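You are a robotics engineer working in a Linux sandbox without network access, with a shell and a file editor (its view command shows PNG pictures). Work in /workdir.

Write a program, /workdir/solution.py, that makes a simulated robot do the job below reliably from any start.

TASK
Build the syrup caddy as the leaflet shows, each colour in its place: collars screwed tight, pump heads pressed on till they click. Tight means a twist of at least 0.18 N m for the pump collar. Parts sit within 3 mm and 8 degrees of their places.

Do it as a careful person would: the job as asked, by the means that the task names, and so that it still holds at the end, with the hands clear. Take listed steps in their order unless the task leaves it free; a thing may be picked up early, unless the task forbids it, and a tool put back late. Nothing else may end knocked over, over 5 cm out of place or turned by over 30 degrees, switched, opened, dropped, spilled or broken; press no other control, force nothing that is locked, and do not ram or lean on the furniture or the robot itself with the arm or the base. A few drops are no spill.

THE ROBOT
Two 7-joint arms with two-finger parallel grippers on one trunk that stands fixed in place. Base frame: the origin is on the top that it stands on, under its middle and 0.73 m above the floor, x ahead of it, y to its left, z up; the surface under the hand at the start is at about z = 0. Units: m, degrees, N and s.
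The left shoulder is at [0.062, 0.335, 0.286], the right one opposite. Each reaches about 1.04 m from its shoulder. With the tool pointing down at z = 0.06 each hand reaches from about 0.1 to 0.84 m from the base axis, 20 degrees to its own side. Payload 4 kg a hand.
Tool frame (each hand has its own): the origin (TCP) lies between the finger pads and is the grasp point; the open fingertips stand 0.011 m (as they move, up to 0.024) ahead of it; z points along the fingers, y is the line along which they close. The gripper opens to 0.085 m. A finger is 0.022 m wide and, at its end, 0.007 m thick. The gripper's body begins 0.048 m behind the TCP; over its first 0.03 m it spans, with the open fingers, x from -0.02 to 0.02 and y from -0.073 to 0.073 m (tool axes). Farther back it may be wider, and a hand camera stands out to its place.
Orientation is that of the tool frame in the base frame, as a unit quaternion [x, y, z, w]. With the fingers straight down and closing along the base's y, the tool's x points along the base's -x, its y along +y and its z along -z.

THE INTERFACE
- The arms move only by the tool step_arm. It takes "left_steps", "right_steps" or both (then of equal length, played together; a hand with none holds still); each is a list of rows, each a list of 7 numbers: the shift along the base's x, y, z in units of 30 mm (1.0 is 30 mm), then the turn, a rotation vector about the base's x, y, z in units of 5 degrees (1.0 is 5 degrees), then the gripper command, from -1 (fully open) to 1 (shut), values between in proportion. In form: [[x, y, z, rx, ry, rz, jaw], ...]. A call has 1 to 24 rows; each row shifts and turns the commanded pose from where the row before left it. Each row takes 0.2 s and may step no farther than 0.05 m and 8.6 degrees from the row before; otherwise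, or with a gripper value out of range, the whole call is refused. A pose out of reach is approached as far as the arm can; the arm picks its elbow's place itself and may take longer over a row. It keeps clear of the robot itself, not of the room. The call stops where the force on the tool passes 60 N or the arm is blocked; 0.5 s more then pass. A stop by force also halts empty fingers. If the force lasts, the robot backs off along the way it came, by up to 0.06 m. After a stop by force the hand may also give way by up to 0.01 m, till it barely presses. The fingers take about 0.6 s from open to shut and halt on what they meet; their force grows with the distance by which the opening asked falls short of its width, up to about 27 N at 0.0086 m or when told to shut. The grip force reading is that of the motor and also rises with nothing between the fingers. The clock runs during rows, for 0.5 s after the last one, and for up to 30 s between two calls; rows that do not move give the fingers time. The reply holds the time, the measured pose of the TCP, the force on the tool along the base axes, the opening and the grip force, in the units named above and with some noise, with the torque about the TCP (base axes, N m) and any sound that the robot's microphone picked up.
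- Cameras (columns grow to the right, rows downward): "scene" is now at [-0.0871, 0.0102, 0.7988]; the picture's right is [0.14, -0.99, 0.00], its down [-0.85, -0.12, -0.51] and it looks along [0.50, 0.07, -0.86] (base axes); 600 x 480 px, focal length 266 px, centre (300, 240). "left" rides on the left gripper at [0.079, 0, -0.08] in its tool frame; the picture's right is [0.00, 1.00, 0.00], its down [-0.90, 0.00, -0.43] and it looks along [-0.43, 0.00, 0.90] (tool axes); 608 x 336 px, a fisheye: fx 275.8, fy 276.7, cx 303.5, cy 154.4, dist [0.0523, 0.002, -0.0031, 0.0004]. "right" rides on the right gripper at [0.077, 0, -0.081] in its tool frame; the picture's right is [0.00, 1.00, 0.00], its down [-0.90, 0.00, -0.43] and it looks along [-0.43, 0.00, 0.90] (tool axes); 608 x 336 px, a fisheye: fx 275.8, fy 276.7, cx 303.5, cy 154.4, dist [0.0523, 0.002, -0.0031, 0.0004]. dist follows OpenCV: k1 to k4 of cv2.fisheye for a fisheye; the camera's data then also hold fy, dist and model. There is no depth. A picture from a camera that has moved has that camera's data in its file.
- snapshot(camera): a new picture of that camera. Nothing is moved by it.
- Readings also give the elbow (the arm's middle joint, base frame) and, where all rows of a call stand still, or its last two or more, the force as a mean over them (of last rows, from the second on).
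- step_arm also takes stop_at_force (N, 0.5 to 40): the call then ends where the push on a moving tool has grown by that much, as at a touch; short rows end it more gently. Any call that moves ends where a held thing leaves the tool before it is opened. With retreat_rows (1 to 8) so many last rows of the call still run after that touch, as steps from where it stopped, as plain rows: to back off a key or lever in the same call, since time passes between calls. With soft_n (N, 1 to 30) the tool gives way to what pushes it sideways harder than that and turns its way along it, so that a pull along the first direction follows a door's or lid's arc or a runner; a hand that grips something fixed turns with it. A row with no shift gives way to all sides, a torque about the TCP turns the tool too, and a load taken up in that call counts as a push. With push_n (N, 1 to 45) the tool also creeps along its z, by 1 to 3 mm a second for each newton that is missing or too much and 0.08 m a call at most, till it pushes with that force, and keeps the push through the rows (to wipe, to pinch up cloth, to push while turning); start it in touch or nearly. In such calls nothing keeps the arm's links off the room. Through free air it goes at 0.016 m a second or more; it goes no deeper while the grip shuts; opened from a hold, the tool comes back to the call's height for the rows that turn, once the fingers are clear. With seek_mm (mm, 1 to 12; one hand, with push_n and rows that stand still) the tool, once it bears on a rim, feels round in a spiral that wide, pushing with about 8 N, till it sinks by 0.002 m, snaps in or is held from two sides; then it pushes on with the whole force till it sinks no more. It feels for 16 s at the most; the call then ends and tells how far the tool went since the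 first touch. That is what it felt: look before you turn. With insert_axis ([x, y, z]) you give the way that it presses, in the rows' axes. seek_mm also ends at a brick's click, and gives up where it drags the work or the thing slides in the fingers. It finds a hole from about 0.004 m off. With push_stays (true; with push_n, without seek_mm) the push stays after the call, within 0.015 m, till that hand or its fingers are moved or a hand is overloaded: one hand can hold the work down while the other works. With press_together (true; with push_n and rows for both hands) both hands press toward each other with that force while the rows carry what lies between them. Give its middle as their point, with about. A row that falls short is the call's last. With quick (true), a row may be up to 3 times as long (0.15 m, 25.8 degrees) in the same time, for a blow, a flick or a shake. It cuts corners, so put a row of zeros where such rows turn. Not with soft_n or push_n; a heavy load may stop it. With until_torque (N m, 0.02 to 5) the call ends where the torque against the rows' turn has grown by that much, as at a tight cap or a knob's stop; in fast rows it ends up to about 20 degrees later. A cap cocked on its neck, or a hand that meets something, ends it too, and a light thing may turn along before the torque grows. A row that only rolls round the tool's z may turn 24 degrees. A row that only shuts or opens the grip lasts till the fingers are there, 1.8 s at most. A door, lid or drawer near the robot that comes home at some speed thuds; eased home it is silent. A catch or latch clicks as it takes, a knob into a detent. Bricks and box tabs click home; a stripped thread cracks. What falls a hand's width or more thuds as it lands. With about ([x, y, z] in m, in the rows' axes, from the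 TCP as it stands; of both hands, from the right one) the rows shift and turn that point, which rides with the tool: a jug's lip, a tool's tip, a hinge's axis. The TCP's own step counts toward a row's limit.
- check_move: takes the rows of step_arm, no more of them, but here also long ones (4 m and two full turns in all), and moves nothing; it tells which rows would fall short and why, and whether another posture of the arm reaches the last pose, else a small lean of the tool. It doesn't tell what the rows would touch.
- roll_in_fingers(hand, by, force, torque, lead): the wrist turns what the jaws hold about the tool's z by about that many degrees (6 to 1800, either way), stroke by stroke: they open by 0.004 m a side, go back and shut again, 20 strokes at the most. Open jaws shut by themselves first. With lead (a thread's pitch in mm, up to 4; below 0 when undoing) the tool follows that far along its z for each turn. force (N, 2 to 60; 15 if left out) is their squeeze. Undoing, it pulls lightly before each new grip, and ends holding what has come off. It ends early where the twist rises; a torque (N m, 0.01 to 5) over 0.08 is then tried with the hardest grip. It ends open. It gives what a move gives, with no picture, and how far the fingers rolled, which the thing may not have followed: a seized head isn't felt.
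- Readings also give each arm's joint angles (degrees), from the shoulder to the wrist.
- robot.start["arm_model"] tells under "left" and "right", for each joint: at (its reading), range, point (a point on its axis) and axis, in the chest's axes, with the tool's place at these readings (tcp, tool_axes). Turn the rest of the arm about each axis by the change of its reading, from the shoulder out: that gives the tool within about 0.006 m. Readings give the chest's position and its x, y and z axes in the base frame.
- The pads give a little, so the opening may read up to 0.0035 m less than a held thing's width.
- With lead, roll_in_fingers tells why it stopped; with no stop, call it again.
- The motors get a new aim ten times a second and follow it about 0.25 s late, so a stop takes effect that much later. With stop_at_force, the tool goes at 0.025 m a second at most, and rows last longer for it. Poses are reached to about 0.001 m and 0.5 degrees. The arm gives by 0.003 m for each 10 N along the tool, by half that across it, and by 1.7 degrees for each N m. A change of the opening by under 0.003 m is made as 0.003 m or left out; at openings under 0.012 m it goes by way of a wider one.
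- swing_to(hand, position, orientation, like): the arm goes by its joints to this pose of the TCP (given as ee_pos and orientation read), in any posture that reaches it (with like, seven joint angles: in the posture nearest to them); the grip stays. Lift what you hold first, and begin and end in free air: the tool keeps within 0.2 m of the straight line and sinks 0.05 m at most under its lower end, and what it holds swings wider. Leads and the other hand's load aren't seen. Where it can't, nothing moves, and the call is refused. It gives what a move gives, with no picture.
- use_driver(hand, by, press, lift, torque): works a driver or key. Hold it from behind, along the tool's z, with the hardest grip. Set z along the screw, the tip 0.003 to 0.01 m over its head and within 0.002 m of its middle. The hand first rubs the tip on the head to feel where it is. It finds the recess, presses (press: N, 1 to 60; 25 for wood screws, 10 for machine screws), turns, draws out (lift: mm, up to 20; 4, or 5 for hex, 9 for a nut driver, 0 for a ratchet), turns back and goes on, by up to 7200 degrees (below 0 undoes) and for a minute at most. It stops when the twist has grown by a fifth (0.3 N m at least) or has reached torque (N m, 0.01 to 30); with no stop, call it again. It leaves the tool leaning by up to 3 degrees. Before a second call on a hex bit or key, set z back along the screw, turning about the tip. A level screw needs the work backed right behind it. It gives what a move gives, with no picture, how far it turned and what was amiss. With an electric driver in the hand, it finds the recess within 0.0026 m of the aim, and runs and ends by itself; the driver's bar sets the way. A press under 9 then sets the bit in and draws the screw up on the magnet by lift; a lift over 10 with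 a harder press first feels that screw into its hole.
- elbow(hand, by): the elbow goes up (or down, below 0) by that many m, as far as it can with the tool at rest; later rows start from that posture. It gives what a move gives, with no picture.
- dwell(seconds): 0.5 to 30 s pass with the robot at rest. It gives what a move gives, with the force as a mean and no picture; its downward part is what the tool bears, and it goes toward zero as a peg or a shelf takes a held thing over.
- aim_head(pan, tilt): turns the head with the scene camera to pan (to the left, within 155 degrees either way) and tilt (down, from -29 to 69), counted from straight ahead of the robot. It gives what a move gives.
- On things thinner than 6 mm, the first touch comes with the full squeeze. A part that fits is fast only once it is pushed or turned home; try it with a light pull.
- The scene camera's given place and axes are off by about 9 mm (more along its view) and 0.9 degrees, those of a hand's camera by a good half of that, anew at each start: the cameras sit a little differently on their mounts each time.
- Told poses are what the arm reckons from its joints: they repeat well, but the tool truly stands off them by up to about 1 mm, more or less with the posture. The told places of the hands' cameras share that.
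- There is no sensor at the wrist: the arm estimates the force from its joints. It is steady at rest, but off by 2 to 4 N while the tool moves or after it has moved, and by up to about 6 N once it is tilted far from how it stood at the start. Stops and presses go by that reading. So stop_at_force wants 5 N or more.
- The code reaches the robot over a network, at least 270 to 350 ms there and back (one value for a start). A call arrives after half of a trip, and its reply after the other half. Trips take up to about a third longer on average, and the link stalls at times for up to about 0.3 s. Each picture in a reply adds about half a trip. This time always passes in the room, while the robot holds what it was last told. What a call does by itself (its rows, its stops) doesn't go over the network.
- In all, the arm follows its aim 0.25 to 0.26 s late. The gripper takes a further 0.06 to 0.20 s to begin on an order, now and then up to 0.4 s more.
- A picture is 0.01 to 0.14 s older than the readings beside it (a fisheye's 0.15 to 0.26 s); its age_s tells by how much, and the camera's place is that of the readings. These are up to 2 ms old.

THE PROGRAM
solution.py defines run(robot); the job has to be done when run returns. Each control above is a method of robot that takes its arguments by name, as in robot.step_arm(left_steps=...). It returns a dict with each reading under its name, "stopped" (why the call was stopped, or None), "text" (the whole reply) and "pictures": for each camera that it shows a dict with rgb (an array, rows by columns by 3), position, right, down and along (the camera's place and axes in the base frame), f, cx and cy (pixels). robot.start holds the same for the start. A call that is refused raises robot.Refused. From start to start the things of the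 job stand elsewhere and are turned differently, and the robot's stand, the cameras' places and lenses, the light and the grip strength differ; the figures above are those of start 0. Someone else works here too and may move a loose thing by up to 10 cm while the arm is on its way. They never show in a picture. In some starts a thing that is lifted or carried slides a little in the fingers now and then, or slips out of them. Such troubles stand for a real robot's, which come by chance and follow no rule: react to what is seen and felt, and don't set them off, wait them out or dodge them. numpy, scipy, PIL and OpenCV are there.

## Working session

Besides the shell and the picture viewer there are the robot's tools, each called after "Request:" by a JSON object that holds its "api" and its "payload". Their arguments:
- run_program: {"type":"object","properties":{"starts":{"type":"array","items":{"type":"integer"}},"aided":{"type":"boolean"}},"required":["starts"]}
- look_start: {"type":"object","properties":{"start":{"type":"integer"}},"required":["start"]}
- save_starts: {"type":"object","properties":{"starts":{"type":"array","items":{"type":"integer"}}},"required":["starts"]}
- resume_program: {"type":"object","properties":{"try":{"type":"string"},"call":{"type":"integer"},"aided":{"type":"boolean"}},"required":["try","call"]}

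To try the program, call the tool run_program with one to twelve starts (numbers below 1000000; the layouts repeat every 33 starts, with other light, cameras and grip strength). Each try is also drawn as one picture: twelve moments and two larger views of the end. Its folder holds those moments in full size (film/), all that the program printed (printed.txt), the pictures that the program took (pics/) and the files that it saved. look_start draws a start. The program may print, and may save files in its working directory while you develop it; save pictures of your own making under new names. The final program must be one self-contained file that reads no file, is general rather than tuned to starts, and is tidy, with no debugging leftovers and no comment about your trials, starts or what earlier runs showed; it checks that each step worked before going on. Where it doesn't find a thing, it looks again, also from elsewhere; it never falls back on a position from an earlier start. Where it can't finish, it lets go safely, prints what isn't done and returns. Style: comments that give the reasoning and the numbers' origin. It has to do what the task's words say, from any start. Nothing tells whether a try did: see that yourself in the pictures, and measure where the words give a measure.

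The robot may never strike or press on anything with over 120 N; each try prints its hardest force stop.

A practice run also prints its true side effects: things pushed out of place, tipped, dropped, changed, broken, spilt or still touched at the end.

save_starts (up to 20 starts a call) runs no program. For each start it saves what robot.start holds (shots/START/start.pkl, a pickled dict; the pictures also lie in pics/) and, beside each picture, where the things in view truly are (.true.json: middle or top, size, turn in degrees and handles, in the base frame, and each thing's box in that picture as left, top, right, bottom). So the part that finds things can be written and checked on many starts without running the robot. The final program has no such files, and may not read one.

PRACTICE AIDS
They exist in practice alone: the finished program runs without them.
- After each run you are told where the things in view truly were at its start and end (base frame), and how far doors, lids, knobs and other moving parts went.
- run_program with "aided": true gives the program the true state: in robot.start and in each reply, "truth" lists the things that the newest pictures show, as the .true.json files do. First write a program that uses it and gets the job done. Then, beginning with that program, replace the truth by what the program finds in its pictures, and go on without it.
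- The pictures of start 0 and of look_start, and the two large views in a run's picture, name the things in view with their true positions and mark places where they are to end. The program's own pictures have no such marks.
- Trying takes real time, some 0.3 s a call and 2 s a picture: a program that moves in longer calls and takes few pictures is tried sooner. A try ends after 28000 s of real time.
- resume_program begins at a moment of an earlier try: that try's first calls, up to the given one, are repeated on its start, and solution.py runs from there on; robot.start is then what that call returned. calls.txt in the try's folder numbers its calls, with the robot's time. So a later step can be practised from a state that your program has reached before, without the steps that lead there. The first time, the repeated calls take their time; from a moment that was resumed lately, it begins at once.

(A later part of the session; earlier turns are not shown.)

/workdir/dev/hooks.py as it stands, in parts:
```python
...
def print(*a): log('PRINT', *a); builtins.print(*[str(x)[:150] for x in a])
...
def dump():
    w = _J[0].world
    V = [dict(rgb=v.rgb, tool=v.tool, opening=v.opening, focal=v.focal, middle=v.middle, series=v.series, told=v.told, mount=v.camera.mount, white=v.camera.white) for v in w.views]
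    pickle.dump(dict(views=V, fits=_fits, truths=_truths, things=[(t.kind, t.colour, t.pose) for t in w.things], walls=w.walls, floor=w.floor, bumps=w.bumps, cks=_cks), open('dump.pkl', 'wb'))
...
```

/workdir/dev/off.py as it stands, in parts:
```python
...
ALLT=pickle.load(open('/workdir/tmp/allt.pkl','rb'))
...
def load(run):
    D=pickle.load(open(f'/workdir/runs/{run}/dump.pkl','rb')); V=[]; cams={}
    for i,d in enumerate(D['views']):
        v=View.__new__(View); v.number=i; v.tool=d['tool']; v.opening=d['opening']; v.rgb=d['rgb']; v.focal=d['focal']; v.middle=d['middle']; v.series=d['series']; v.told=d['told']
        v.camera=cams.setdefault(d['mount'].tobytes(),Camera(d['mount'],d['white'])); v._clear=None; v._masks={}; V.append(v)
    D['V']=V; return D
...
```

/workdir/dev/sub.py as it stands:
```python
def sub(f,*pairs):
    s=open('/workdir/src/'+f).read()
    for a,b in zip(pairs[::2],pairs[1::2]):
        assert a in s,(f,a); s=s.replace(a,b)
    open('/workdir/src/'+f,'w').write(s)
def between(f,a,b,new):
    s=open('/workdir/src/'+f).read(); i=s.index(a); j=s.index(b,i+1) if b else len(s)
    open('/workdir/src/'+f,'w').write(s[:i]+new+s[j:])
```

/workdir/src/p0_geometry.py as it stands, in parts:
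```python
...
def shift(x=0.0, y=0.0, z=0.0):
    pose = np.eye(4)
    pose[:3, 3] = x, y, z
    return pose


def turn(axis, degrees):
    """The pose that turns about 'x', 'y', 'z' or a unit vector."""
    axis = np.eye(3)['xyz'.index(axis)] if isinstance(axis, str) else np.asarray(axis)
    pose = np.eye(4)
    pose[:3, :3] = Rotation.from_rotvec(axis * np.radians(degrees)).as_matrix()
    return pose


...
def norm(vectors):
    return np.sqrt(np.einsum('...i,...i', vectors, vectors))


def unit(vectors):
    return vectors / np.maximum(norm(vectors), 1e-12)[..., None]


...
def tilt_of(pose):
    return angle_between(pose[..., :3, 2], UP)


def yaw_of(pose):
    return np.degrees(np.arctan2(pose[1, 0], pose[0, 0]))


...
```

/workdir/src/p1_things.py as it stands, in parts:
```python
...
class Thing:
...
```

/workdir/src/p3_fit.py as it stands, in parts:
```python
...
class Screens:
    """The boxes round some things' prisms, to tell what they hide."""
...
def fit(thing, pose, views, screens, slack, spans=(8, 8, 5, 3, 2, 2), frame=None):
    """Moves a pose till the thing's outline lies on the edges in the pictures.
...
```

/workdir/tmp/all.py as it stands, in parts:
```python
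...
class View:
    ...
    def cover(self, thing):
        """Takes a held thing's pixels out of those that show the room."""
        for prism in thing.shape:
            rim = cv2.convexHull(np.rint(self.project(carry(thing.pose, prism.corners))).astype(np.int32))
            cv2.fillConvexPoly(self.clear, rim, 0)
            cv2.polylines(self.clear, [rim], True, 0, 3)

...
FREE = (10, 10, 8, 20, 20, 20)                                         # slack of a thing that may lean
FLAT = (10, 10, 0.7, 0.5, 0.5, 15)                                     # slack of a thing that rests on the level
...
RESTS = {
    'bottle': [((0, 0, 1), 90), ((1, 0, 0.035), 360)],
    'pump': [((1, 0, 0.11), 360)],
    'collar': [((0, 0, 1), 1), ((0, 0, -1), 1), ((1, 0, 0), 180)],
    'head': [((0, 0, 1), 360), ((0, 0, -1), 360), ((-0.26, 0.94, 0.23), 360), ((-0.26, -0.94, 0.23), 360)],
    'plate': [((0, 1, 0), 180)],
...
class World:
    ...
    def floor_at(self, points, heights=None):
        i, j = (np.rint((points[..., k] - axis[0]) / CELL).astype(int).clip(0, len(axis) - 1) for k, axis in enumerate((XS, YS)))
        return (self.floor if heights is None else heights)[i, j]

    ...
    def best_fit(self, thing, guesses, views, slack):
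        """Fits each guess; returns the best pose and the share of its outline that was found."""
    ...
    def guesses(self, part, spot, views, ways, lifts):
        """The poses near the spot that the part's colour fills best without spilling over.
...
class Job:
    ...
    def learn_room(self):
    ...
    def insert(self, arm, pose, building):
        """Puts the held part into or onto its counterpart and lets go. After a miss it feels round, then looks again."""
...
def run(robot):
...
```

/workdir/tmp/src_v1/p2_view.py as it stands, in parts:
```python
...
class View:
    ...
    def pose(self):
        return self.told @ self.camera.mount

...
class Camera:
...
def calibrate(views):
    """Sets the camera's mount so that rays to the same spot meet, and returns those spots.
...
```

```bash
cd /workdir; cat src/p3_fit.py src/p1_things.py; cat dev/off.py
```

```text
# --------------------------------------------------------------------------------- fitting outlines

def ramp(value, zero, one):
    return np.minimum(np.maximum((value - zero) / (one - zero), 0), 1)


def likeness(colour, rgb):
    """How well white-balanced pixels match a colour, from 0 to 1.

    Shade hardly changes the logarithms of red over green and of green over blue. Measured as (red, yellow):
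    lime (-0.55, 1.0), mango (0.45, 1.2), ginger (1.1, 0.2), cloth (0.2, 0.9), boards (0.2, 0.35), top (0.2, 0.15).
    Highlights draw each of them toward (0, 0).
    """
    logs = np.log(rgb + 0.03)
    red, yellow = logs[..., 0] - logs[..., 1], logs[..., 1] - logs[..., 2]
    light = np.maximum(rgb[..., 0], rgb[..., 1])
    if colour == 'lime':
        return ramp(red, -0.08, -0.25) * ramp(yellow, 0.0, 0.2)
    if colour == 'mango':
        shaded = ramp(red - 0.12 * yellow, 0.17, 0.27) * ramp(yellow, 0.45, 0.7) * ramp(yellow - red, 0.0, 0.2)
        shining = ramp(light, 1.15, 1.35) * ramp(red, 0.15, 0.25) * ramp(yellow - 0.4 * red, 0.0, 0.08)
        return np.maximum(shaded, shining)
    if colour == 'ginger':
        return ramp(red - 0.8 * yellow, 0.17, 0.35) * ramp(red, 0.22, 0.4)
    if colour == 'cloth':
        return ramp(yellow, 0.5, 0.7) * ramp(red - 0.12 * yellow, 0.22, 0.14) * ramp(red, -0.05, 0.05)
    if colour == 'board':
        return ramp(yellow - 0.5 * red, 0.12, 0.2) * ramp(yellow, 0.75, 0.6) * ramp(red, 0.03, 0.1)
    grey = ramp(red + yellow, 0.26, 0.12) * ramp(red - yellow, -0.4, -0.2)
    if colour == 'black':
        return ramp(light, 0.5, 0.33) * ramp(red + yellow, 0.45, 0.25) * ramp(red - yellow, -0.6, -0.3)
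    if colour == 'white':
        return grey * ramp(light, 0.5, 0.62) * ramp(red + yellow, -0.2, -0.1)
    return grey


class Screens:
    """The boxes round some things' prisms, to tell what they hide."""

    def __init__(self, things, grow=0.0):
        boxes = [(thing.pose @ shift(*prism.middle), prism.half + grow) for thing in things for prism in thing.shape]
        self.poses = np.array([pose for pose, _ in boxes]).reshape(-1, 4, 4)
        self.halves = np.array([half for _, half in boxes]).reshape(-1, 3)

    def hide(self, points, eye):
        if not len(points):
            return np.zeros(0, bool)
        # Only the boxes that reach into the cone from the eye to the points need testing.
        to_boxes, ahead = self.poses[:, :3, 3] - eye, unit(points.mean(0) - eye)
        widths = np.degrees(np.pi / 2 * norm(self.halves) / norm(to_boxes))
        near = angle_between(to_boxes, ahead) < widths + angle_between(points - eye, ahead).max()
        axes, halves = self.poses[near, :3, :3].transpose(2, 0, 1), self.halves[near].T[..., None]
        start, way = -np.sum(axes * to_boxes[near], -1, keepdims=True), axes @ (points - eye).T + 1e-12
        a, b = (-halves - start) / way, (halves - start) / way
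        enter, leave = np.minimum(a, b).max(0), np.maximum(a, b).min(0)
        return ((enter < leave) & (enter < 1) & (leave > 0)).any(0)


def outline(thing, pose, eye, spacing):
    """Points on the thing's edges as seen from the eye, `spacing` radians apart.

    Returns the points, their outward normals and whether each lies on the outer outline.
    """
    ahead = unit(carry(pose, thing.middle) - eye)
    right = unit(cross(ahead, np.eye(3)[np.argmin(np.abs(ahead))]))
    axes = np.array([right, cross(ahead, right), ahead]).T
    rims = [rim for rim, way in RIMS.get(thing.kind, ()) if pose[:3, :3] @ way @ unit(eye - carry(pose, rim.middle)) > 0.2]
    points, normals, hulls = [], [], []
    for prism in thing.shape + rims:
        corners = (carry(pose, prism.corners) - eye) @ axes
        flat = 1000 * corners[:, :2] / corners[:, 2:].clip(0.01)
        ring = corners[cv2.convexHull(flat.astype(np.float32), returnPoints=False)[:, 0]]
        after = np.concatenate([ring[1:], ring[:1]])
        hulls.append(unit(cross(after, ring)))
        run = np.append(0, np.cumsum(norm(unit(after) - unit(ring))))
        at = np.interp(np.arange(spacing / 2, run[-1], spacing), run, np.arange(len(run)))
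        edge, part = at.astype(int), (at % 1)[:, None]
        points.append(ring[edge] * (1 - part) + after[edge] * part)
        normals.append(hulls[-1][edge])
    counts = [len(some) for some in points]
    on_rim = np.repeat(np.arange(len(points)) >= len(thing.shape), counts)
    on_label = on_rim & np.repeat([prism.half[2] > 0 for prism in thing.shape + rims], counts)
    points, normals = np.concatenate(points), np.concatenate(normals)
    beside = unit(points) + 0.005 * normals
    outer = np.all([(sides @ beside.T).max(0) > 0 for sides in hulls[:len(thing.shape)]], 0)
    points = points @ axes.T + eye
    keep = outer != on_rim
    if thing.kind == 'caddy':
        # Walls and mouths are darker than the faces that look up, so all normals are to point from dark to light.
        owner, height = np.repeat(np.arange(len(counts)), counts), carry(inverse(pose), points)[:, 2]
        tops = np.array([prism.corners[-1, 2] for prism in thing.shape + rims])
        keep, on_label = on_rim | ((owner > 0) & (height < tops[owner] - MM)), owner == len(thing.shape)
        outer[:] = False
    if thing.kind in ('caddy', 'pump'):     # only these hide some of their own inner edges
        keep[keep & ~outer] = ~Screens([thing.placed(pose)], -0.8 * MM).hide(points[keep & ~outer], eye)
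    normals[on_label] *= -1                 # the colour ends at a label just as at the outline
    return points[keep], normals[keep] @ axes.T, (outer | on_label)[keep]


def find_edges(colour, view, points, normals, outer, span):
    """Along each normal, within `span` pixels: how many pixels off the edge is, how distinct, and whether in view."""
    step = 1.0 if span > 3 else 0.5
    offsets = np.arange(-span - 3, span + 3.01, step)
    pixels = view.project(points)
    across = view.project(points + normals * (norm(points - view.eye) / view.focal[0])[:, None]) - pixels
    rgb = view.colours(pixels[:, None] + offsets[:, None] * across[:, None])

    def at(values, by):
        return values[:, int((3 + by) / step):][:, :int(2 * span / step) + 1]

    match = likeness('grey' if colour == 'white' else colour, rgb)      # white is grey in the shade
    inside, outside = (at(match, -1.5) + at(match, -3)) / 2, (at(match, 2) + at(match, 3)) / 2
    change = at(rgb, 1) - at(rgb, -1)
    contrast = norm(change) / (norm(at(rgb, 0)) + 0.1)
    if colour in COLOURS:
        # Faces seen at a grazing angle are washed out, so an edge counts a little even without the colour inside it.
        strength = (0.3 + 0.7 * inside) * (1 - outside) * (contrast + 0.2 * (span > 3) * (at(match, -1) - at(match, 1)).clip(0))
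    elif colour == 'black':
        strength = (0.8 * inside + 0.2) * contrast * (change.sum(-1) > 0)
    else:
        strength = (inside + 0.05) * np.sqrt(contrast) * (0.65 - 0.3 * outside)
    strength = np.where(outer[:, None], strength, contrast * (0.3 + 0.7 * np.maximum(inside, outside)))
    if colour == 'metal':
        strength = (0.3 + 0.7 * outside) * contrast * (change.sum(-1) > 0)
    offsets = at(offsets[None], 0)[0]
    best = offsets[np.argmax(strength * np.exp(-0.5 * (offsets / span) ** 2), 1)]
    near = np.abs(offsets - best[:, None]) <= 1.01
    peak = (strength * near).max(1)
    weights = near * (strength - 0.6 * peak[:, None]).clip(0) + 1e-9
    seen = view.read(view.clear, pixels - 2 * across) & view.read(view.clear, pixels + 2 * across)
    return weights @ offsets / weights.sum(1), ramp(peak, 0.05, 0.22), seen > 0


def fit(thing, pose, views, screens, slack, spans=(8, 8, 5, 3, 2, 2), frame=None):
    """Moves a pose till the thing's outline lies on the edges in the pictures.

    `slack` holds how far it is likely to be off: three shifts in mm and three turns in degrees, along the
    axes of `frame` (the base's if left out). Returns the pose and the share of the outline that was found.
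    """
    axes = np.eye(3) if frame is None else frame[:3, :3]
    scale = np.r_[np.multiply(slack[:3], MM), np.radians(slack[3:])]
    pose, so_far, share = pose.copy(), np.zeros(6), 0.0
    for span in spans:
        centre, rows, unseen = carry(pose, thing.middle), [], 0
        for view in views:
            spacing = np.clip(thing.reach / norm(centre - view.eye) / 14, 0.006, 0.02) * (2 if span > 3 else 1)
            points, normals, outer = outline(thing, pose, view.eye, spacing)
            offsets, distinct, seen = find_edges(thing.colour, view, points, normals, outer, span)
            seen &= ~screens.hide(points, view.eye) & (outer | (span <= 5) | (thing.kind == 'caddy'))
            slope = np.c_[normals @ axes, cross(points - centre, normals) @ axes] * scale
            rows.append(np.c_[slope * (view.focal[0] / norm(points - view.eye))[:, None], offsets, distinct][seen])
            unseen += np.sum(~seen)
        rows = np.concatenate(rows or [np.zeros((0, 8))])
        if len(rows) < 8:
            return pose, 0.0
        slopes, offsets, distinct = rows[:, :6], rows[:, 6], rows[:, 7]
        step = np.zeros(6)
        for noise in (span, span / 2, span / 4):
            # Neighbouring points err alike, so each counts as a fifth of a measurement.
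            weights = distinct / (1 + ((offsets - slopes @ step) / noise) ** 2) ** 2 / noise ** 2 / 5
            step = np.linalg.solve((slopes.T * weights) @ slopes + np.eye(6), (slopes.T * weights) @ offsets - so_far)
        so_far += step
        share = np.sum(distinct / (1 + (offsets - slopes @ step) ** 2)) / (len(rows) + 0.15 * unseen)
        spin = Rotation.from_rotvec(axes @ (step * scale)[3:]).as_matrix()
        pose[:3, :3], pose[:3, 3] = spin @ pose[:3, :3], spin @ (pose[:3, 3] - centre) + centre + axes @ (step * scale)[:3]
    return pose, share


def search(thing, pose, view, screens, slack, frame=None, tries=16):
    """As fit, for one close picture. Edges lie near each other there, so it also tries from starts round the best so far."""
    axes = np.eye(3) if frame is None else frame[:3, :3]
    best = fit(thing, pose, [view], screens, slack, (12, 8, 5, 5, 3, 2), frame)
    for k, figures in enumerate(np.random.default_rng(0).normal(size=(tries, 6)) * slack):
        start, figures = (pose, figures) if k < tries / 2 else (best[0], figures / 3)
        centre, spin = carry(start, thing.middle), axes @ figures[3:]
        start = shift(*centre + axes @ figures[:3] * MM) @ turn(unit(spin), norm(spin)) @ shift(*-centre) @ start
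        best = max(best, fit(thing, start, [view], screens, slack, (12, 8, 5, 5, 3, 2)[2 * (k >= tries / 2):], frame), key=lambda found: found[1])
    return best


# ------------------------------------------------------------------------------------------ things
# All sizes were measured in the hand cameras' pictures and with the fingers. A part's frame has its
# origin under the middle of its foot and z up, as it stands in the finished caddy.

COLOURS = ('lime', 'mango', 'ginger')
PITCH = 88                      # mm from socket to socket
SOCKET_Y, SLOT_Y = 16, -40      # mm from the caddy's middle; x runs to the right as seen from the slots
BOARD = 9 * MM                  # the boards' thickness

SHAPES = {
    'bottle': [Prism(0, 75.5, 50.5, 50.5, 7.5), Prism(75.5, 89, 50.5, 50.5, 7.5, top=(27, 27, 13.5)), Prism(89, 106, 27.5)],
    'pump': [Prism(0, 59, 6), Prism(59, 69, 6, top=(20, 20, 10)), Prism(69, 96, 20), Prism(96, 99, 28),
             Prism(99, 128, 12), Prism(128, 138, 8)],
    'collar': [Prism(0, 21, 36)],
    'head': [Prism(0, 13, 21.5), Prism(13, 21, 28), Prism(21, 23, 28, top=(24.5, 24.5, 12.25)), Prism(14.5, 20, 30, 7, x=25)],
    'plate': [Prism(0, 36, 46, 4)],
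    'caddy': [Prism(0, 12, 270, 110)]
             + [Prism(12, 45, 56.5, 56.5, 2, x=k * PITCH, y=SOCKET_Y) for k in (-1, 0, 1)]
             + [Prism(12, 22, 52.5, 10.5, 2, x=k * PITCH, y=SLOT_Y) for k in (-1, 0, 1)],
    'stem': [Prism(104, 128, 12), Prism(128, 138, 8)],      # what shows of a pump above its collar
    'tube': [Prism(0, 92, 25)],
    'stand': [Prism(0, 10, 54, 12)],
}

# Edges that show within a thing's outline, such as mouths and labels: flat prisms, each with the way that it faces.
RIMS = {
    'bottle': [(Prism(106, 106, 27.5), UP), (Prism(106, 106, 22), UP)]
              + [(Prism(42, 69.5, 37 * abs(y), 37 * abs(x), x=25 * x, y=25 * y), (x, y, 0)) for x, y in ((1, 0), (0, 1), (-1, 0), (0, -1))],
    'pump': [(Prism(99, 99, 28), UP)],
    'stem': [(Prism(138, 138, 8), UP)],
    'collar': [(Prism(21, 21, 36), UP), (Prism(21, 21, 14), UP), (Prism(0, 0, 36), -UP), (Prism(0, 0, 30), -UP)],
    'head': [(Prism(23, 23, 24.5), UP), (Prism(0, 0, 21.5), -UP), (Prism(0, 0, 9), -UP)],
    'caddy': [(Prism(12, 12, 270, 110), UP)]
             + [(Prism(45, 45, 54, 54, x=k * PITCH, y=SOCKET_Y), UP) for k in (-1, 0, 1)]
             + [(Prism(22, 22, 50, 8, x=k * PITCH, y=SLOT_Y), UP) for k in (-1, 0, 1)],
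}

SYMMETRY = {'bottle': 4, 'pump': 24, 'collar': 24, 'head': 1, 'plate': 2}   # round parts are tried every 15 degrees
HOLDERS = {'pump': 'tube', 'plate': 'stand'}    # what these parts stand in at the start

# Each part's foot in the finished caddy, in mm over the top. A collar first rests 9 mm higher, on its thread.
SEATS = {'bottle': 13, 'pump': 23, 'collar': 106, 'head': 151, 'plate': 13}


def seat_of(kind, place):
    """A part's pose in the caddy's frame at the left (0), middle or right place. Spouts point over the slots."""
    spot = shift((place - 1) * PITCH * MM, (SLOT_Y if kind == 'plate' else SOCKET_Y) * MM, SEATS[kind] * MM)
    return spot @ turn('z', -90 if kind == 'head' else 0)


@dataclass(eq=False)
class Thing:
    kind: str
    colour: str = ''
    pose: np.ndarray = None
    shape: list = field(default=None, repr=False)
    seat: np.ndarray = None     # its place, as a pose in the caddy's frame
    built: bool = False
    fast: bool = False          # screwed tight or snapped on
    sure: bool = False          # whether its pose can be relied on
    since: int = 0              # the number of the first picture that shows it where it is now

    def __post_init__(self):
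        self.shape = self.shape or SHAPES[self.kind]
        self.corners = np.concatenate([prism.corners for prism in self.shape])
        self.middle = UP * (self.corners[:, 2].min() + self.corners[:, 2].max()) / 2
        self.reach = norm(self.corners - self.middle).max()

    def __str__(self):
        return f'{self.colour} {self.kind}'

    @property
    def centre(self):
        return carry(self.pose, self.middle)

    def placed(self, pose):
        """A stand-in for this thing at another pose."""
        return Thing(self.kind, self.colour, pose, self.shape)

    def distance(self, points):
        local = carry(inverse(self.pose), points)
        return np.min([prism.distance(local) for prism in self.shape], 0)


PAD_BALLS, FINGER_BALLS = 30, 78    # so many of the hand's balls, counted from the first, are its pads and its fingers


def hand_balls(opening):
    """Balls (x, y, z, radius in the tool frame) that fill the hand.

    Each finger is a parallel linkage of 57.5 mm, so its pad moves ahead by 13 mm as it shuts.
    """
    face = opening / 2 / MM
    joint = -77.5 + np.sqrt(57.5 ** 2 - (face - 5.7) ** 2)
    knuckle = np.array([55.5 + 6.6 * face / 42.5, -64 - 24 * face / 42.5])

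    def link(start, end, count, across, radius):
        return [(x, side * y, z, radius) for y, z in np.linspace(start, end, count) for x in across for side in (1, -1)]

    balls = link((face + 3.75, joint + 10), (face + 3.75, joint + 41.5), 5, (-8, 0, 8), 3.9)
    balls += link((face + 9, joint + 15), (face + 24, joint - 5), 3, (-7, 7), 7)
    balls += link((face + 25.5, joint - 14), knuckle, 3, (-8, 8), 7.5)
    balls += link((face + 7.5, joint), (18, -70), 4, (-13, 0, 13), 7)
    balls += link((10, -80), (46, -85), 3, (0,), 21)
    balls += [(0, 0, z, 40) for z in (-115, -145)]                                 # the gripper's housing
    balls += [(81, 0, -95, 20), (55, 0, -112, 18)]                                 # camera and bracket
    balls += link((11, -100), (11, -112), 2, (-43,), 18)                           # a box opposite the camera
    balls += link((0, -154), (26, -154), 2, (52,), 28)                             # the wrist's camera housing
    return np.array(balls) * MM
"""offline harness"""
import sys,glob,pickle,time,os
src=''.join(open(f).read() for f in sorted(glob.glob('/workdir/src/p*.py')))
open('/workdir/tmp/all%d.tmp'%os.getpid(),'w').write(src); os.replace('/workdir/tmp/all%d.tmp'%os.getpid(),'/workdir/tmp/all.py')
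sys.path.insert(0,'/workdir/tmp'); sys.path.insert(0,'/workdir/dev')
sys.dont_write_bytecode=True
from all import *
import all as M
from viz import sheet
ALLT=pickle.load(open('/workdir/tmp/allt.pkl','rb'))
RUNS={int(d.split('start')[1]):d for d in sorted(glob.glob('/workdir/runs/00[89]_start*')+glob.glob('/workdir/runs/01[01]_start*')) if os.path.exists(d+'/shots.pkl')}
def qpose(p,q):
    T=shift(*p); T[:3,:3]=Rotation.from_quat(q).as_matrix(); return T
def views_of(n,cache=True):
    S=pickle.load(open(RUNS[n]+'/shots.pkl','rb')); cams={h:Camera() for h in('left','right')}
    V=[View(i,s,cams[s['cam']],qpose(s['read'][s['cam']+'_ee_pos'],s['read'][s['cam']+'_orientation']),s['read'][s['cam']+'_grip_width']) for i,s in enumerate(S)]
    f=f'/workdir/tmp/c{n}.pkl'
    if cache and os.path.exists(f): C=pickle.load(open(f,'rb'))
    else:
        C={}
        for h in cams: sp=calibrate([v for v in V if v.camera is cams[h]]); C[h]=(cams[h].mount,sp)
        pickle.dump(C,open(f,'wb'))
    for h in cams: cams[h].mount=C[h][0]
    return V,np.concatenate([C[h][1] for h in cams])
def bright(im,g=.7): return (255*(im/255.)**g).astype(np.uint8)
def draw(v,things,im=None,k=1,W=None,col=(0,255,255)):
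    if im is None: im=cv2.resize(bright(v.rgb),None,fx=k,fy=k,interpolation=cv2.INTER_CUBIC)
    for t in things:
        if (t.centre-v.eye)@v.pose[:3,2]<0.03: continue
        p,_,_=outline(t,t.pose,v.eye,0.008)
        if W is not None: p=p[~W.screens(t).hide(p,v.eye)]
        for x,y in (v.project(p)+.5)*k-.5: cv2.circle(im,(int(round(x)),int(round(y))),0,col,-1)
    return im
def crop(v,t,W=None,k=3,r=45,things=None):
    im=draw(v,things or [t],k=k,W=W); x,y=np.rint(v.project(t.centre)*k).astype(int); R=r*k
    im=cv2.copyMakeBorder(im,R,R,R,R,0); x=np.clip(x,0,608*k); y=np.clip(y,0,336*k); return np.ascontiguousarray(im[y:y+2*R,x:x+2*R])
NAMES={'bottle':'bottle','pump':'syrup pump','collar':'collar','head':'pump head','plate':'name plate','caddy':'caddy'}
def tcentre(t): return carry(t.pose,np.array([.013,0,.0115])) if t.kind=='head' else t.centre
def err(t,L):
    c=[x for x in L if NAMES[t.kind] in x['name'] and (t.kind not in('bottle','plate') or t.colour in x['name'])]
    x=min(c,key=lambda x:norm(tcentre(t)-x['centre'])); e=(tcentre(t)-x['centre'])*1000
    dy=0
    if x['tilt']<3 and t.kind in('bottle','head','plate','caddy'):
        per={'bottle':90,'plate':180}.get(t.kind,360); dy=(yaw_of(t.pose)-x['yaw']+(90 if t.kind=='head' else 0)+per/2)%per-per/2
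    return e,dy,tilt_of(t.pose),x['tilt']
def load(run):
    D=pickle.load(open(f'/workdir/runs/{run}/dump.pkl','rb')); V=[]; cams={}
    for i,d in enumerate(D['views']):
        v=View.__new__(View); v.number=i; v.tool=d['tool']; v.opening=d['opening']; v.rgb=d['rgb']; v.focal=d['focal']; v.middle=d['middle']; v.series=d['series']; v.told=d['told']
        v.camera=cams.setdefault(d['mount'].tobytes(),Camera(d['mount'],d['white'])); v._clear=None; v._masks={}; V.append(v)
    D['V']=V; return D
def showfits(D,nums,k=2,box=None,kinds=None):
    ims=[]
    for n in nums:
        v=D['V'][n]; im=cv2.resize(bright(v.rgb),None,fx=k,fy=k,interpolation=cv2.INTER_CUBIC); best={}
        for f in D['fits']:
            if f[0]==n and (kinds is None or f[1] in kinds) and f[5]>=best.get(f[1:3],(0,)*6)[5]: best[f[1:3]]=f
        for f in best.values(): draw(v,[Thing(f[1],f[2],f[4])],im,k,col=(255,0,255) if f[1]=='caddy' else (0,255,255))
        if box: im=im[box[1]*k:box[3]*k,box[0]*k:box[2]*k]
        im=np.ascontiguousarray(im); cv2.putText(im,str(n),(4,16),0,.6,(255,255,0),2); ims.append(im)
    return ims
def save(name,ims,cols=2):
    h=max(i.shape[0] for i in ims); w=max(i.shape[1] for i in ims); rows=-(-len(ims)//cols); S=np.zeros((rows*h,cols*w,3),np.uint8)
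    for j,i in enumerate(ims): S[j//cols*h:][:i.shape[0],j%cols*w:][:,:i.shape[1]]=i
    cv2.imwrite('/workdir/tmp/'+name+'.png',S[...,::-1])
```

```bash
cd /workdir; cat > dev/world.py <<'E'
"""rebuild the world of a run's survey offline"""
from off import *
import contextlib
class _R:
    class Refused(Exception): pass
def job_of(run,learn=True):
    D=load(run); n=int(run.split('start')[1]); r=_R(); r.start=pickle.load(open('/workdir/shots/%d/start.pkl'%(n%33),'rb'))
    j=Job(r); w=j.world; w.views=D['V'][:18]; D['T']={x['name']+str(i):x for i,x in enumerate(ALLT[n%33])} if n%33 in ALLT else None
    if learn:
        f=f'/workdir/tmp/sp_{run}.pkl'
        if os.path.exists(f): sp=pickle.load(open(f,'rb'))
        else:
            sp=[]
            for vs in (w.views[:9],w.views[9:18]):
                keep=vs[0].camera.mount; vs[0].camera.mount=Camera().mount; sp.append(calibrate(vs))
            sp=(np.concatenate(sp),[w.views[0].camera.mount,w.views[9].camera.mount]); pickle.dump(sp,open(f,'wb'))
        w.views[0].camera.mount,w.views[9].camera.mount=sp[1]
        j.survey=lambda arm:arm.name; j.find_missing=lambda:None
        old=M.calibrate; M.calibrate=lambda name:sp[0] if name=='left' else np.zeros((0,3))
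        try: j.learn_room()
        finally: M.calibrate=old
    return j,D
E
cat > tmp/t1.py <<'E'
import sys; sys.path.insert(0,'/workdir/dev')
from world import *
j,D=job_of('013_start16'); w=j.world
for p in j.parts:
    if p.kind=='head':
        print(p,p.pose[:3,3].round(4),tilt_of(p.pose).round(1),w.floor_at(p.centre))
        g=w.guesses(p,p.centre,w.views,RESTS['head'],[0])
        for x in g: 
            q,s=w.best_fit(p,[x],w.views,FLAT); print('  ',x[:3,3].round(4),tilt_of(x).round(),yaw_of(x).round(),'->',q[:3,3].round(4),tilt_of(q).round(1),yaw_of(q).round(1),round(s,2))
        print('  free',w.best_fit(p,[p.pose],w.views,FREE)[1])
        up=shift(*p.pose[:2,3],w.floor_at(p.centre))@turn('z',yaw_of(p.pose)); q,s=w.best_fit(p,[up],w.views,FLAT); print('  up',q[:3,3].round(4),s)
E
OMP_NUM_THREADS=1 python3 tmp/t1.py; cat src/p2_view.py | sed -n 1,135p
```

```text
lime head [ 0.5515 -0.3701  0.0015] 12.6 0.0
   [ 0.5498 -0.3682  0.    ] 0.0 48.0 -> [ 0.5501 -0.3687  0.0007] 0.1 50.8 0.73
   [ 0.5498 -0.3682  0.    ] 0.0 132.0 -> [ 0.5501 -0.3687  0.0006] 0.1 131.6 0.56
   [ 0.5498 -0.3682  0.    ] 0.0 -48.0 -> [ 0.5502 -0.3688  0.0006] 0.1 -51.4 0.56
   [ 0.5539 -0.3723  0.023 ] 180.0 48.0 -> [ 0.5527 -0.3708  0.0232] 179.9 41.7 0.5
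   [ 0.5632 -0.358   0.0106] 77.0 -60.0 -> [ 0.5614 -0.3633  0.0107] 76.8 -65.1 0.42
   [ 0.5617 -0.3803  0.0106] 77.0 48.0 -> [ 0.5587 -0.3812  0.0107] 76.7 33.8 0.52
   [ 0.565  -0.3687  0.0106] 77.0 -96.0 -> [ 0.5636 -0.3668  0.0108] 76.7 -88.4 0.44
  free 0.7906889389123164
  up [ 0.5501 -0.3688  0.0007] 0.7326437615602367
mango head [ 0.4041 -0.4181  0.0015] 9.7 0.0
   [ 0.4037 -0.4121  0.    ] 0.0 -168.0 -> [ 4.039e-01 -4.163e-01  4.000e-04] 0.1 -179.7 0.66
   [ 0.4037 -0.4121  0.    ] 0.0 -48.0 -> [ 4.039e-01 -4.165e-01  2.000e-04] 0.1 -48.4 0.51
   [ 0.4037 -0.4121  0.    ] 0.0 0.0 -> [ 4.039e-01 -4.165e-01  3.000e-04] 0.1 -7.4 0.5
   [ 0.3896 -0.4212  0.0106] 77.0 -60.0 -> [ 0.3939 -0.4228  0.0108] 76.8 -63.5 0.41
   [ 0.413  -0.4261  0.0106] 77.0 -156.0 -> [ 0.4105 -0.4309  0.011 ] 76.7 -156.3 0.49
   [ 0.3945 -0.4261  0.0106] 77.0 -24.0 -> [ 0.3975 -0.4304  0.0109] 76.7 -23.6 0.41
   [ 0.419  -0.4167  0.0106] 77.0 -96.0 -> [ 0.4153 -0.4183  0.0107] 76.8 -91.9 0.36
  free 0.7144476230354677
  up [ 4.039e-01 -4.164e-01  4.000e-04] 0.6573324918731421
ginger head [ 0.3809 -0.2758  0.0088] 0.1 0.009000000000000001
   [ 0.3809 -0.2758  0.009 ] 0.0 180.0 -> [ 0.3808 -0.2759  0.0089] 0.0 -179.7 0.66
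   [ 0.3809 -0.2758  0.009 ] 0.0 24.0 -> [ 0.3807 -0.2759  0.009 ] 0.0 24.3 0.45
   [ 0.3809 -0.2758  0.009 ] 0.0 84.0 -> [ 0.3806 -0.2753  0.0091] 0.1 84.5 0.5
   [ 0.3839 -0.2907  0.0196] 77.0 -168.0 -> [ 0.3836 -0.2871  0.0197] 76.7 -166.5 0.44
   [ 0.3809 -0.2758  0.032 ] 180.0 -84.0 -> [ 0.3807 -0.2759  0.0322] 179.9 -85.9 0.36
   [ 0.388  -0.265   0.0196] 77.0 168.0 -> [ 0.3841 -0.2653  0.0197] 76.8 168.3 0.43
   [ 0.3809 -0.2758  0.032 ] 180.0 -132.0 -> [ 0.3806 -0.2759  0.0323] 179.9 -131.3 0.36
  free 0.6731487879882142
  up [ 0.3808 -0.2759  0.0089] 0.6564487839451151


# ---------------------------------------------------------------------------------------- pictures

class View:
    """One picture of a hand's fisheye camera."""

    def __init__(self, number, picture, camera, tool, opening):
        self.number, self.camera, self.tool, self.opening = number, camera, tool, opening
        self.rgb = picture['rgb']
        self.focal = np.array([picture['f'], picture['fy']], np.float32)
        self.middle = np.array([picture['cx'], picture['cy']], np.float32)
        self.series = np.r_[picture['dist'][::-1], 1.0].astype(np.float32)
        self.told = shift(*picture['position'])
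        self.told[:3, :3] = Rotation.from_matrix(np.c_[picture['right'], picture['down'], picture['along']]).as_matrix()
        self._clear, self._masks = None, {}

    @property
    def pose(self):
        return self.told @ self.camera.mount

    @property
    def eye(self):
        return self.pose[:3, 3]

    def project(self, points):
        pose = self.pose.astype(np.float32)
        x, y, z = pose[:3, :3].T @ (points.reshape(-1, 3).T.astype(np.float32) - pose[:3, 3:])
        aside = np.sqrt(x * x + y * y) + 1e-12
        angle = np.minimum(np.arctan2(aside, z), 1.6)
        scale = angle * np.polyval(self.series, angle * angle) / aside
        return (self.middle + self.focal * np.stack([x * scale, y * scale], -1)).reshape(*points.shape[:-1], 2)

    def rays(self, pixels):
        """Unit rays in the camera's own axes."""
        flat = (pixels - self.middle) / self.focal
        angle = bent = norm(flat) + 1e-12
        for _ in range(8):
            angle = bent / np.polyval(self.series, angle ** 2)
        return np.c_[flat * (np.sin(angle) / bent)[:, None], np.cos(angle)]

    @property
    def clear(self):
        """The pixels that show the room: inside the lens's circle and not behind the own fingers."""
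        if self._clear is None:
            rows, columns = self.rgb.shape[:2]
            self._clear = np.zeros((rows, columns), np.uint8)
            cv2.circle(self._clear, (columns // 2, rows // 2), 316, 1, -1)
            balls = hand_balls(self.opening)
            balls = balls[balls[:, 2] > -0.09]
            centres = carry(self.tool, balls[:, :3])
            sizes = 1.15 * self.focal[0] * (balls[:, 3] + MM) / norm(centres - self.eye)
            for pixel, size in zip(self.project(centres), sizes):
                cv2.circle(self._clear, tuple(np.rint(pixel).astype(int).tolist()), int(size + 1), 0, -1)
            self._clear[[0, 1, -2, -1]] = self._clear[:, [0, 1, -2, -1]] = 0
        return self._clear

    def cover(self, thing):
        """Takes a held thing's pixels out of those that show the room."""
        for prism in thing.shape:
            rim = cv2.convexHull(np.rint(self.project(carry(thing.pose, prism.corners))).astype(np.int32))
            cv2.fillConvexPoly(self.clear, rim, 0)
            cv2.polylines(self.clear, [rim], True, 0, 3)

    def mask(self, colour):
        """How well each pixel matches a colour, in 255ths. Labels and highlights on the syrup colours are filled in."""
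        if colour not in self._masks:
            mask = (255 * likeness(colour, self.rgb / self.camera.white)).astype(np.uint8)
            if colour in COLOURS:
                rims, _ = cv2.findContours((mask > 127).astype(np.uint8), cv2.RETR_EXTERNAL, cv2.CHAIN_APPROX_SIMPLE)
                cv2.drawContours(mask, rims, -1, 255, -1)
            self._masks[colour] = mask
        return self._masks[colour]

    def read(self, image, pixels):
        """The nearest pixels of an image of this view; those outside it read its border."""
        x, y = np.rint(pixels[..., 0]).astype(int), np.rint(pixels[..., 1]).astype(int)
        return image[y.clip(0, image.shape[0] - 1), x.clip(0, image.shape[1] - 1)]

    def colours(self, pixels):
        """Interpolated colours at rows of pixels, scaled so that white paper is 1."""
        return cv2.remap(self.rgb, pixels.astype(np.float32), None, cv2.INTER_LINEAR) / self.camera.white


@dataclass
class Camera:
    mount: np.ndarray = field(default_factory=shift)    # its true pose in the frame of the told one
    white: np.ndarray = field(default_factory=lambda: np.full(3, 150, np.float32))


def calibrate(views):
    """Sets the camera's mount so that rays to the same spot meet, and returns those spots.

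    The told mount is off by up to 10 mm. Views that differ in yaw, pitch and place pin all six figures.
    """
    sift = cv2.SIFT_create(contrastThreshold=0.012, enable_precise_upscale=True)
    found = []
    for view in views:
        keys, marks = sift.detectAndCompute(cv2.cvtColor(view.rgb, cv2.COLOR_RGB2GRAY), view.clear)
        found.append((view.rays(np.array([key.pt for key in keys])), np.sqrt(marks / marks.sum(1, keepdims=True))))
    pairs = [(i, j, found[i][0][best.queryIdx], found[j][0][best.trainIdx])
             for i, j in itertools.combinations(range(len(views)), 2)
             for best, second in cv2.BFMatcher().knnMatch(found[i][1], found[j][1], k=2)
             if best.distance < 0.8 * second.distance]
    first, other, first_rays, other_rays = map(np.array, zip(*pairs))
    told = np.array([view.told for view in views])

    def mount(figures):
        pose = shift(*figures[:3])
        pose[:3, :3] = Rotation.from_rotvec(figures[3:]).as_matrix()
        return pose

    def meet(figures):
        """By how many pixels each pair of rays misses, where they come closest, and whether that is sound."""
        poses = told @ mount(figures)
        a = np.einsum('nij,nj->ni', poses[first, :3, :3], first_rays)
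        b = np.einsum('nij,nj->ni', poses[other, :3, :3], other_rays)
        base, across = poses[other, :3, 3] - poses[first, :3, 3], cross(a, b)
        sine = norm(across)
        ranges = np.array([np.sum(cross(base, ray) * across, 1) / sine ** 2 for ray in (b, a)])
        miss = np.sum(base * across, 1) / sine / np.hypot(*ranges) * views[0].focal[0]
        sound = (ranges.min(0) > 0.1) & (ranges.max(0) < 0.8) & (sine > 0.1)
        return miss, poses[first, :3, 3] + a * ranges[0][:, None], sound

    figures = np.zeros(6)
    for gate in (12, 4, 1.5):
        miss, spots, sound = meet(figures)
        good = sound & (np.abs(miss) < gate)
        figures = least_squares(lambda f: meet(f)[0][good], figures, loss='cauchy', f_scale=gate / 4, x_scale=MM).x
    if good.sum() < 300:
        raise Trouble('too few spots to calibrate the camera')
    views[0].camera.mount = mount(figures)
    for view in views:
        view._clear = None
    return spots[good]
```

```bash
cd /workdir; cat > tmp/e.py <<'E'
import sys; sys.path.insert(0,'/workdir/dev')
from sub import *
sub('p3_fit.py',"""        share = np.sum(distinct / (1 + (offsets - slopes @ step) ** 2)) / (len(rows) + 0.15 * unseen)
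""","""        found = distinct / (1 + (offsets - slopes @ step) ** 2)
        share = found.sum() / (len(rows) + 0.15 * unseen)
        if thing.kind == 'caddy':
            # Its long edges still match after a push along them, so the short ones have to match too.
            short = (unit(slopes[:, :3] / scale[:3]) @ pose[:3, 0]) ** 2
            share = min(share, found @ short / short.sum())
""")
E
python3 tmp/e.py; cat > tmp/t2.py <<'E'
import sys; sys.path.insert(0,'/workdir/dev')
from world import *
for run in ['013_start2','013_start14','013_start16','013_start20']:
    D=load(run); out=[]; bad=[]
    for n,kind,col,p0,p1,sh,a in D['fits']:
        if kind!='caddy' or n>=len(D['V']): continue
        v=D['V'][n]; c=Thing('caddy','metal',p1)
        # things standing at that time: approximated from truth-free fits
        ck=[k for k in D['cks'] if k['n']<=n][-1]
        th=[Thing(t[0],t[1],t[2]) for t in ck['things'] if t[0] in ('bottle','pump','plate','head','collar') and t[5]]
        v._clear=None
        for f in D['fits']:
            if f[0]==n and f[1]!='caddy' and f[1]!='stem' and f[4][2,3]>0.03 and not any(norm(f[4][:3,3]-t.pose[:3,3])<.008 for t in th): v.cover(Thing(f[1],f[2],f[4]))
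        S=Screens(th); sl=(3,3,0.3,0.1,0.1,1.5)
        out.append((sh,fit(c,p0,[v],S,sl,(5,3,2,1.5,1.5))[1]))
        bad.append(max(fit(c,p0@shift(*d),[v],S,sl,(5,3,2,1.5,1.5))[1] for d in ((.012,0),(-.02,0),(.03,0),(0,.012),(0,-.02))))
    print(run,' '.join('%.2f/%.2f/%.2f'%(a,b,c) for (a,b),c in zip(out,bad)))
E
OMP_NUM_THREADS=1 python3 tmp/t2.py
```

```text
013_start2 0.50/0.49/0.32 0.48/0.40/0.21 0.40/0.35/0.32 0.36/0.26/0.25 0.48/0.48/0.21 0.43/0.33/0.20 0.61/0.61/0.23 0.59/0.52/0.18 0.68/0.67/0.32 0.62/0.60/0.27 0.75/0.73/0.28 0.71/0.71/0.28 0.77/0.77/0.33 0.73/0.74/0.34 0.60/0.61/0.34 0.64/0.64/0.31 0.57/0.63/0.28 0.73/0.73/0.28 0.71/0.71/0.30 0.69/0.70/0.35 0.61/0.55/0.22 0.70/0.70/0.30 0.67/0.70/0.31 0.68/0.71/0.29 0.65/0.65/0.32 0.69/0.69/0.32 0.69/0.71/0.34 0.65/0.65/0.23 0.65/0.65/0.27 0.67/0.67/0.25 0.56/0.56/0.25 0.63/0.61/0.26 0.55/0.55/0.27 0.60/0.58/0.32 0.58/0.55/0.21 0.59/0.59/0.26
013_start14 0.53/0.51/0.26 0.45/0.43/0.22 0.60/0.60/0.23 0.53/0.52/0.24 0.51/0.51/0.34 0.49/0.40/0.32 0.58/0.58/0.23 0.47/0.47/0.22 0.66/0.66/0.34 0.58/0.57/0.24 0.62/0.62/0.36 0.72/0.72/0.36 0.55/0.54/0.18 0.54/0.54/0.23 0.59/0.56/0.24 0.72/0.69/0.25 0.47/0.47/0.20 0.59/0.52/0.25 0.59/0.59/0.21 0.64/0.64/0.28 0.54/0.55/0.25 0.56/0.53/0.21 0.70/0.70/0.32 0.67/0.71/0.31 0.71/0.71/0.27 0.70/0.71/0.30 0.73/0.73/0.29 0.68/0.68/0.31 0.67/0.67/0.24 0.69/0.70/0.24 0.53/0.49/0.23 0.56/0.55/0.28 0.56/0.51/0.30 0.58/0.58/0.31
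013_start16 0.69/0.69/0.29 0.61/0.59/0.23 0.49/0.49/0.24 0.58/0.50/0.24 0.50/0.48/0.16 0.45/0.37/0.38 0.70/0.70/0.29 0.66/0.66/0.28 0.74/0.74/0.36 0.68/0.69/0.30 0.72/0.72/0.28 0.68/0.68/0.28 0.75/0.75/0.32 0.68/0.70/0.29 0.73/0.70/0.27 0.60/0.60/0.32 0.60/0.60/0.28 0.71/0.71/0.33 0.66/0.63/0.23 0.67/0.62/0.25 0.69/0.68/0.27 0.67/0.67/0.31 0.69/0.68/0.31 0.70/0.70/0.27 0.73/0.73/0.30 0.75/0.74/0.29 0.76/0.76/0.30 0.69/0.69/0.27 0.67/0.67/0.28 0.56/0.50/0.24 0.58/0.58/0.26 0.57/0.57/0.29 0.60/0.60/0.28 0.55/0.52/0.24 0.58/0.58/0.27
013_start20 0.53/0.53/0.28 0.48/0.46/0.20 0.59/0.59/0.32 0.48/0.47/0.20 0.34/0.07/0.61 0.36/0.05/0.64 0.35/0.05/0.64 0.36/0.05/0.64 0.37/0.07/0.66 0.37/0.08/0.65 0.38/0.08/0.64 0.37/0.10/0.65 0.35/0.07/0.64 0.37/0.10/0.65 0.37/0.08/0.65 0.38/0.10/0.65 0.36/0.05/0.64 0.35/0.07/0.64 0.37/0.09/0.62 0.36/0.08/0.61 0.36/0.07/0.63 0.37/0.08/0.65 0.36/0.09/0.64 0.37/0.07/0.64 0.37/0.08/0.63 0.37/0.08/0.63 0.37/0.09/0.60 0.38/0.12/0.65
```

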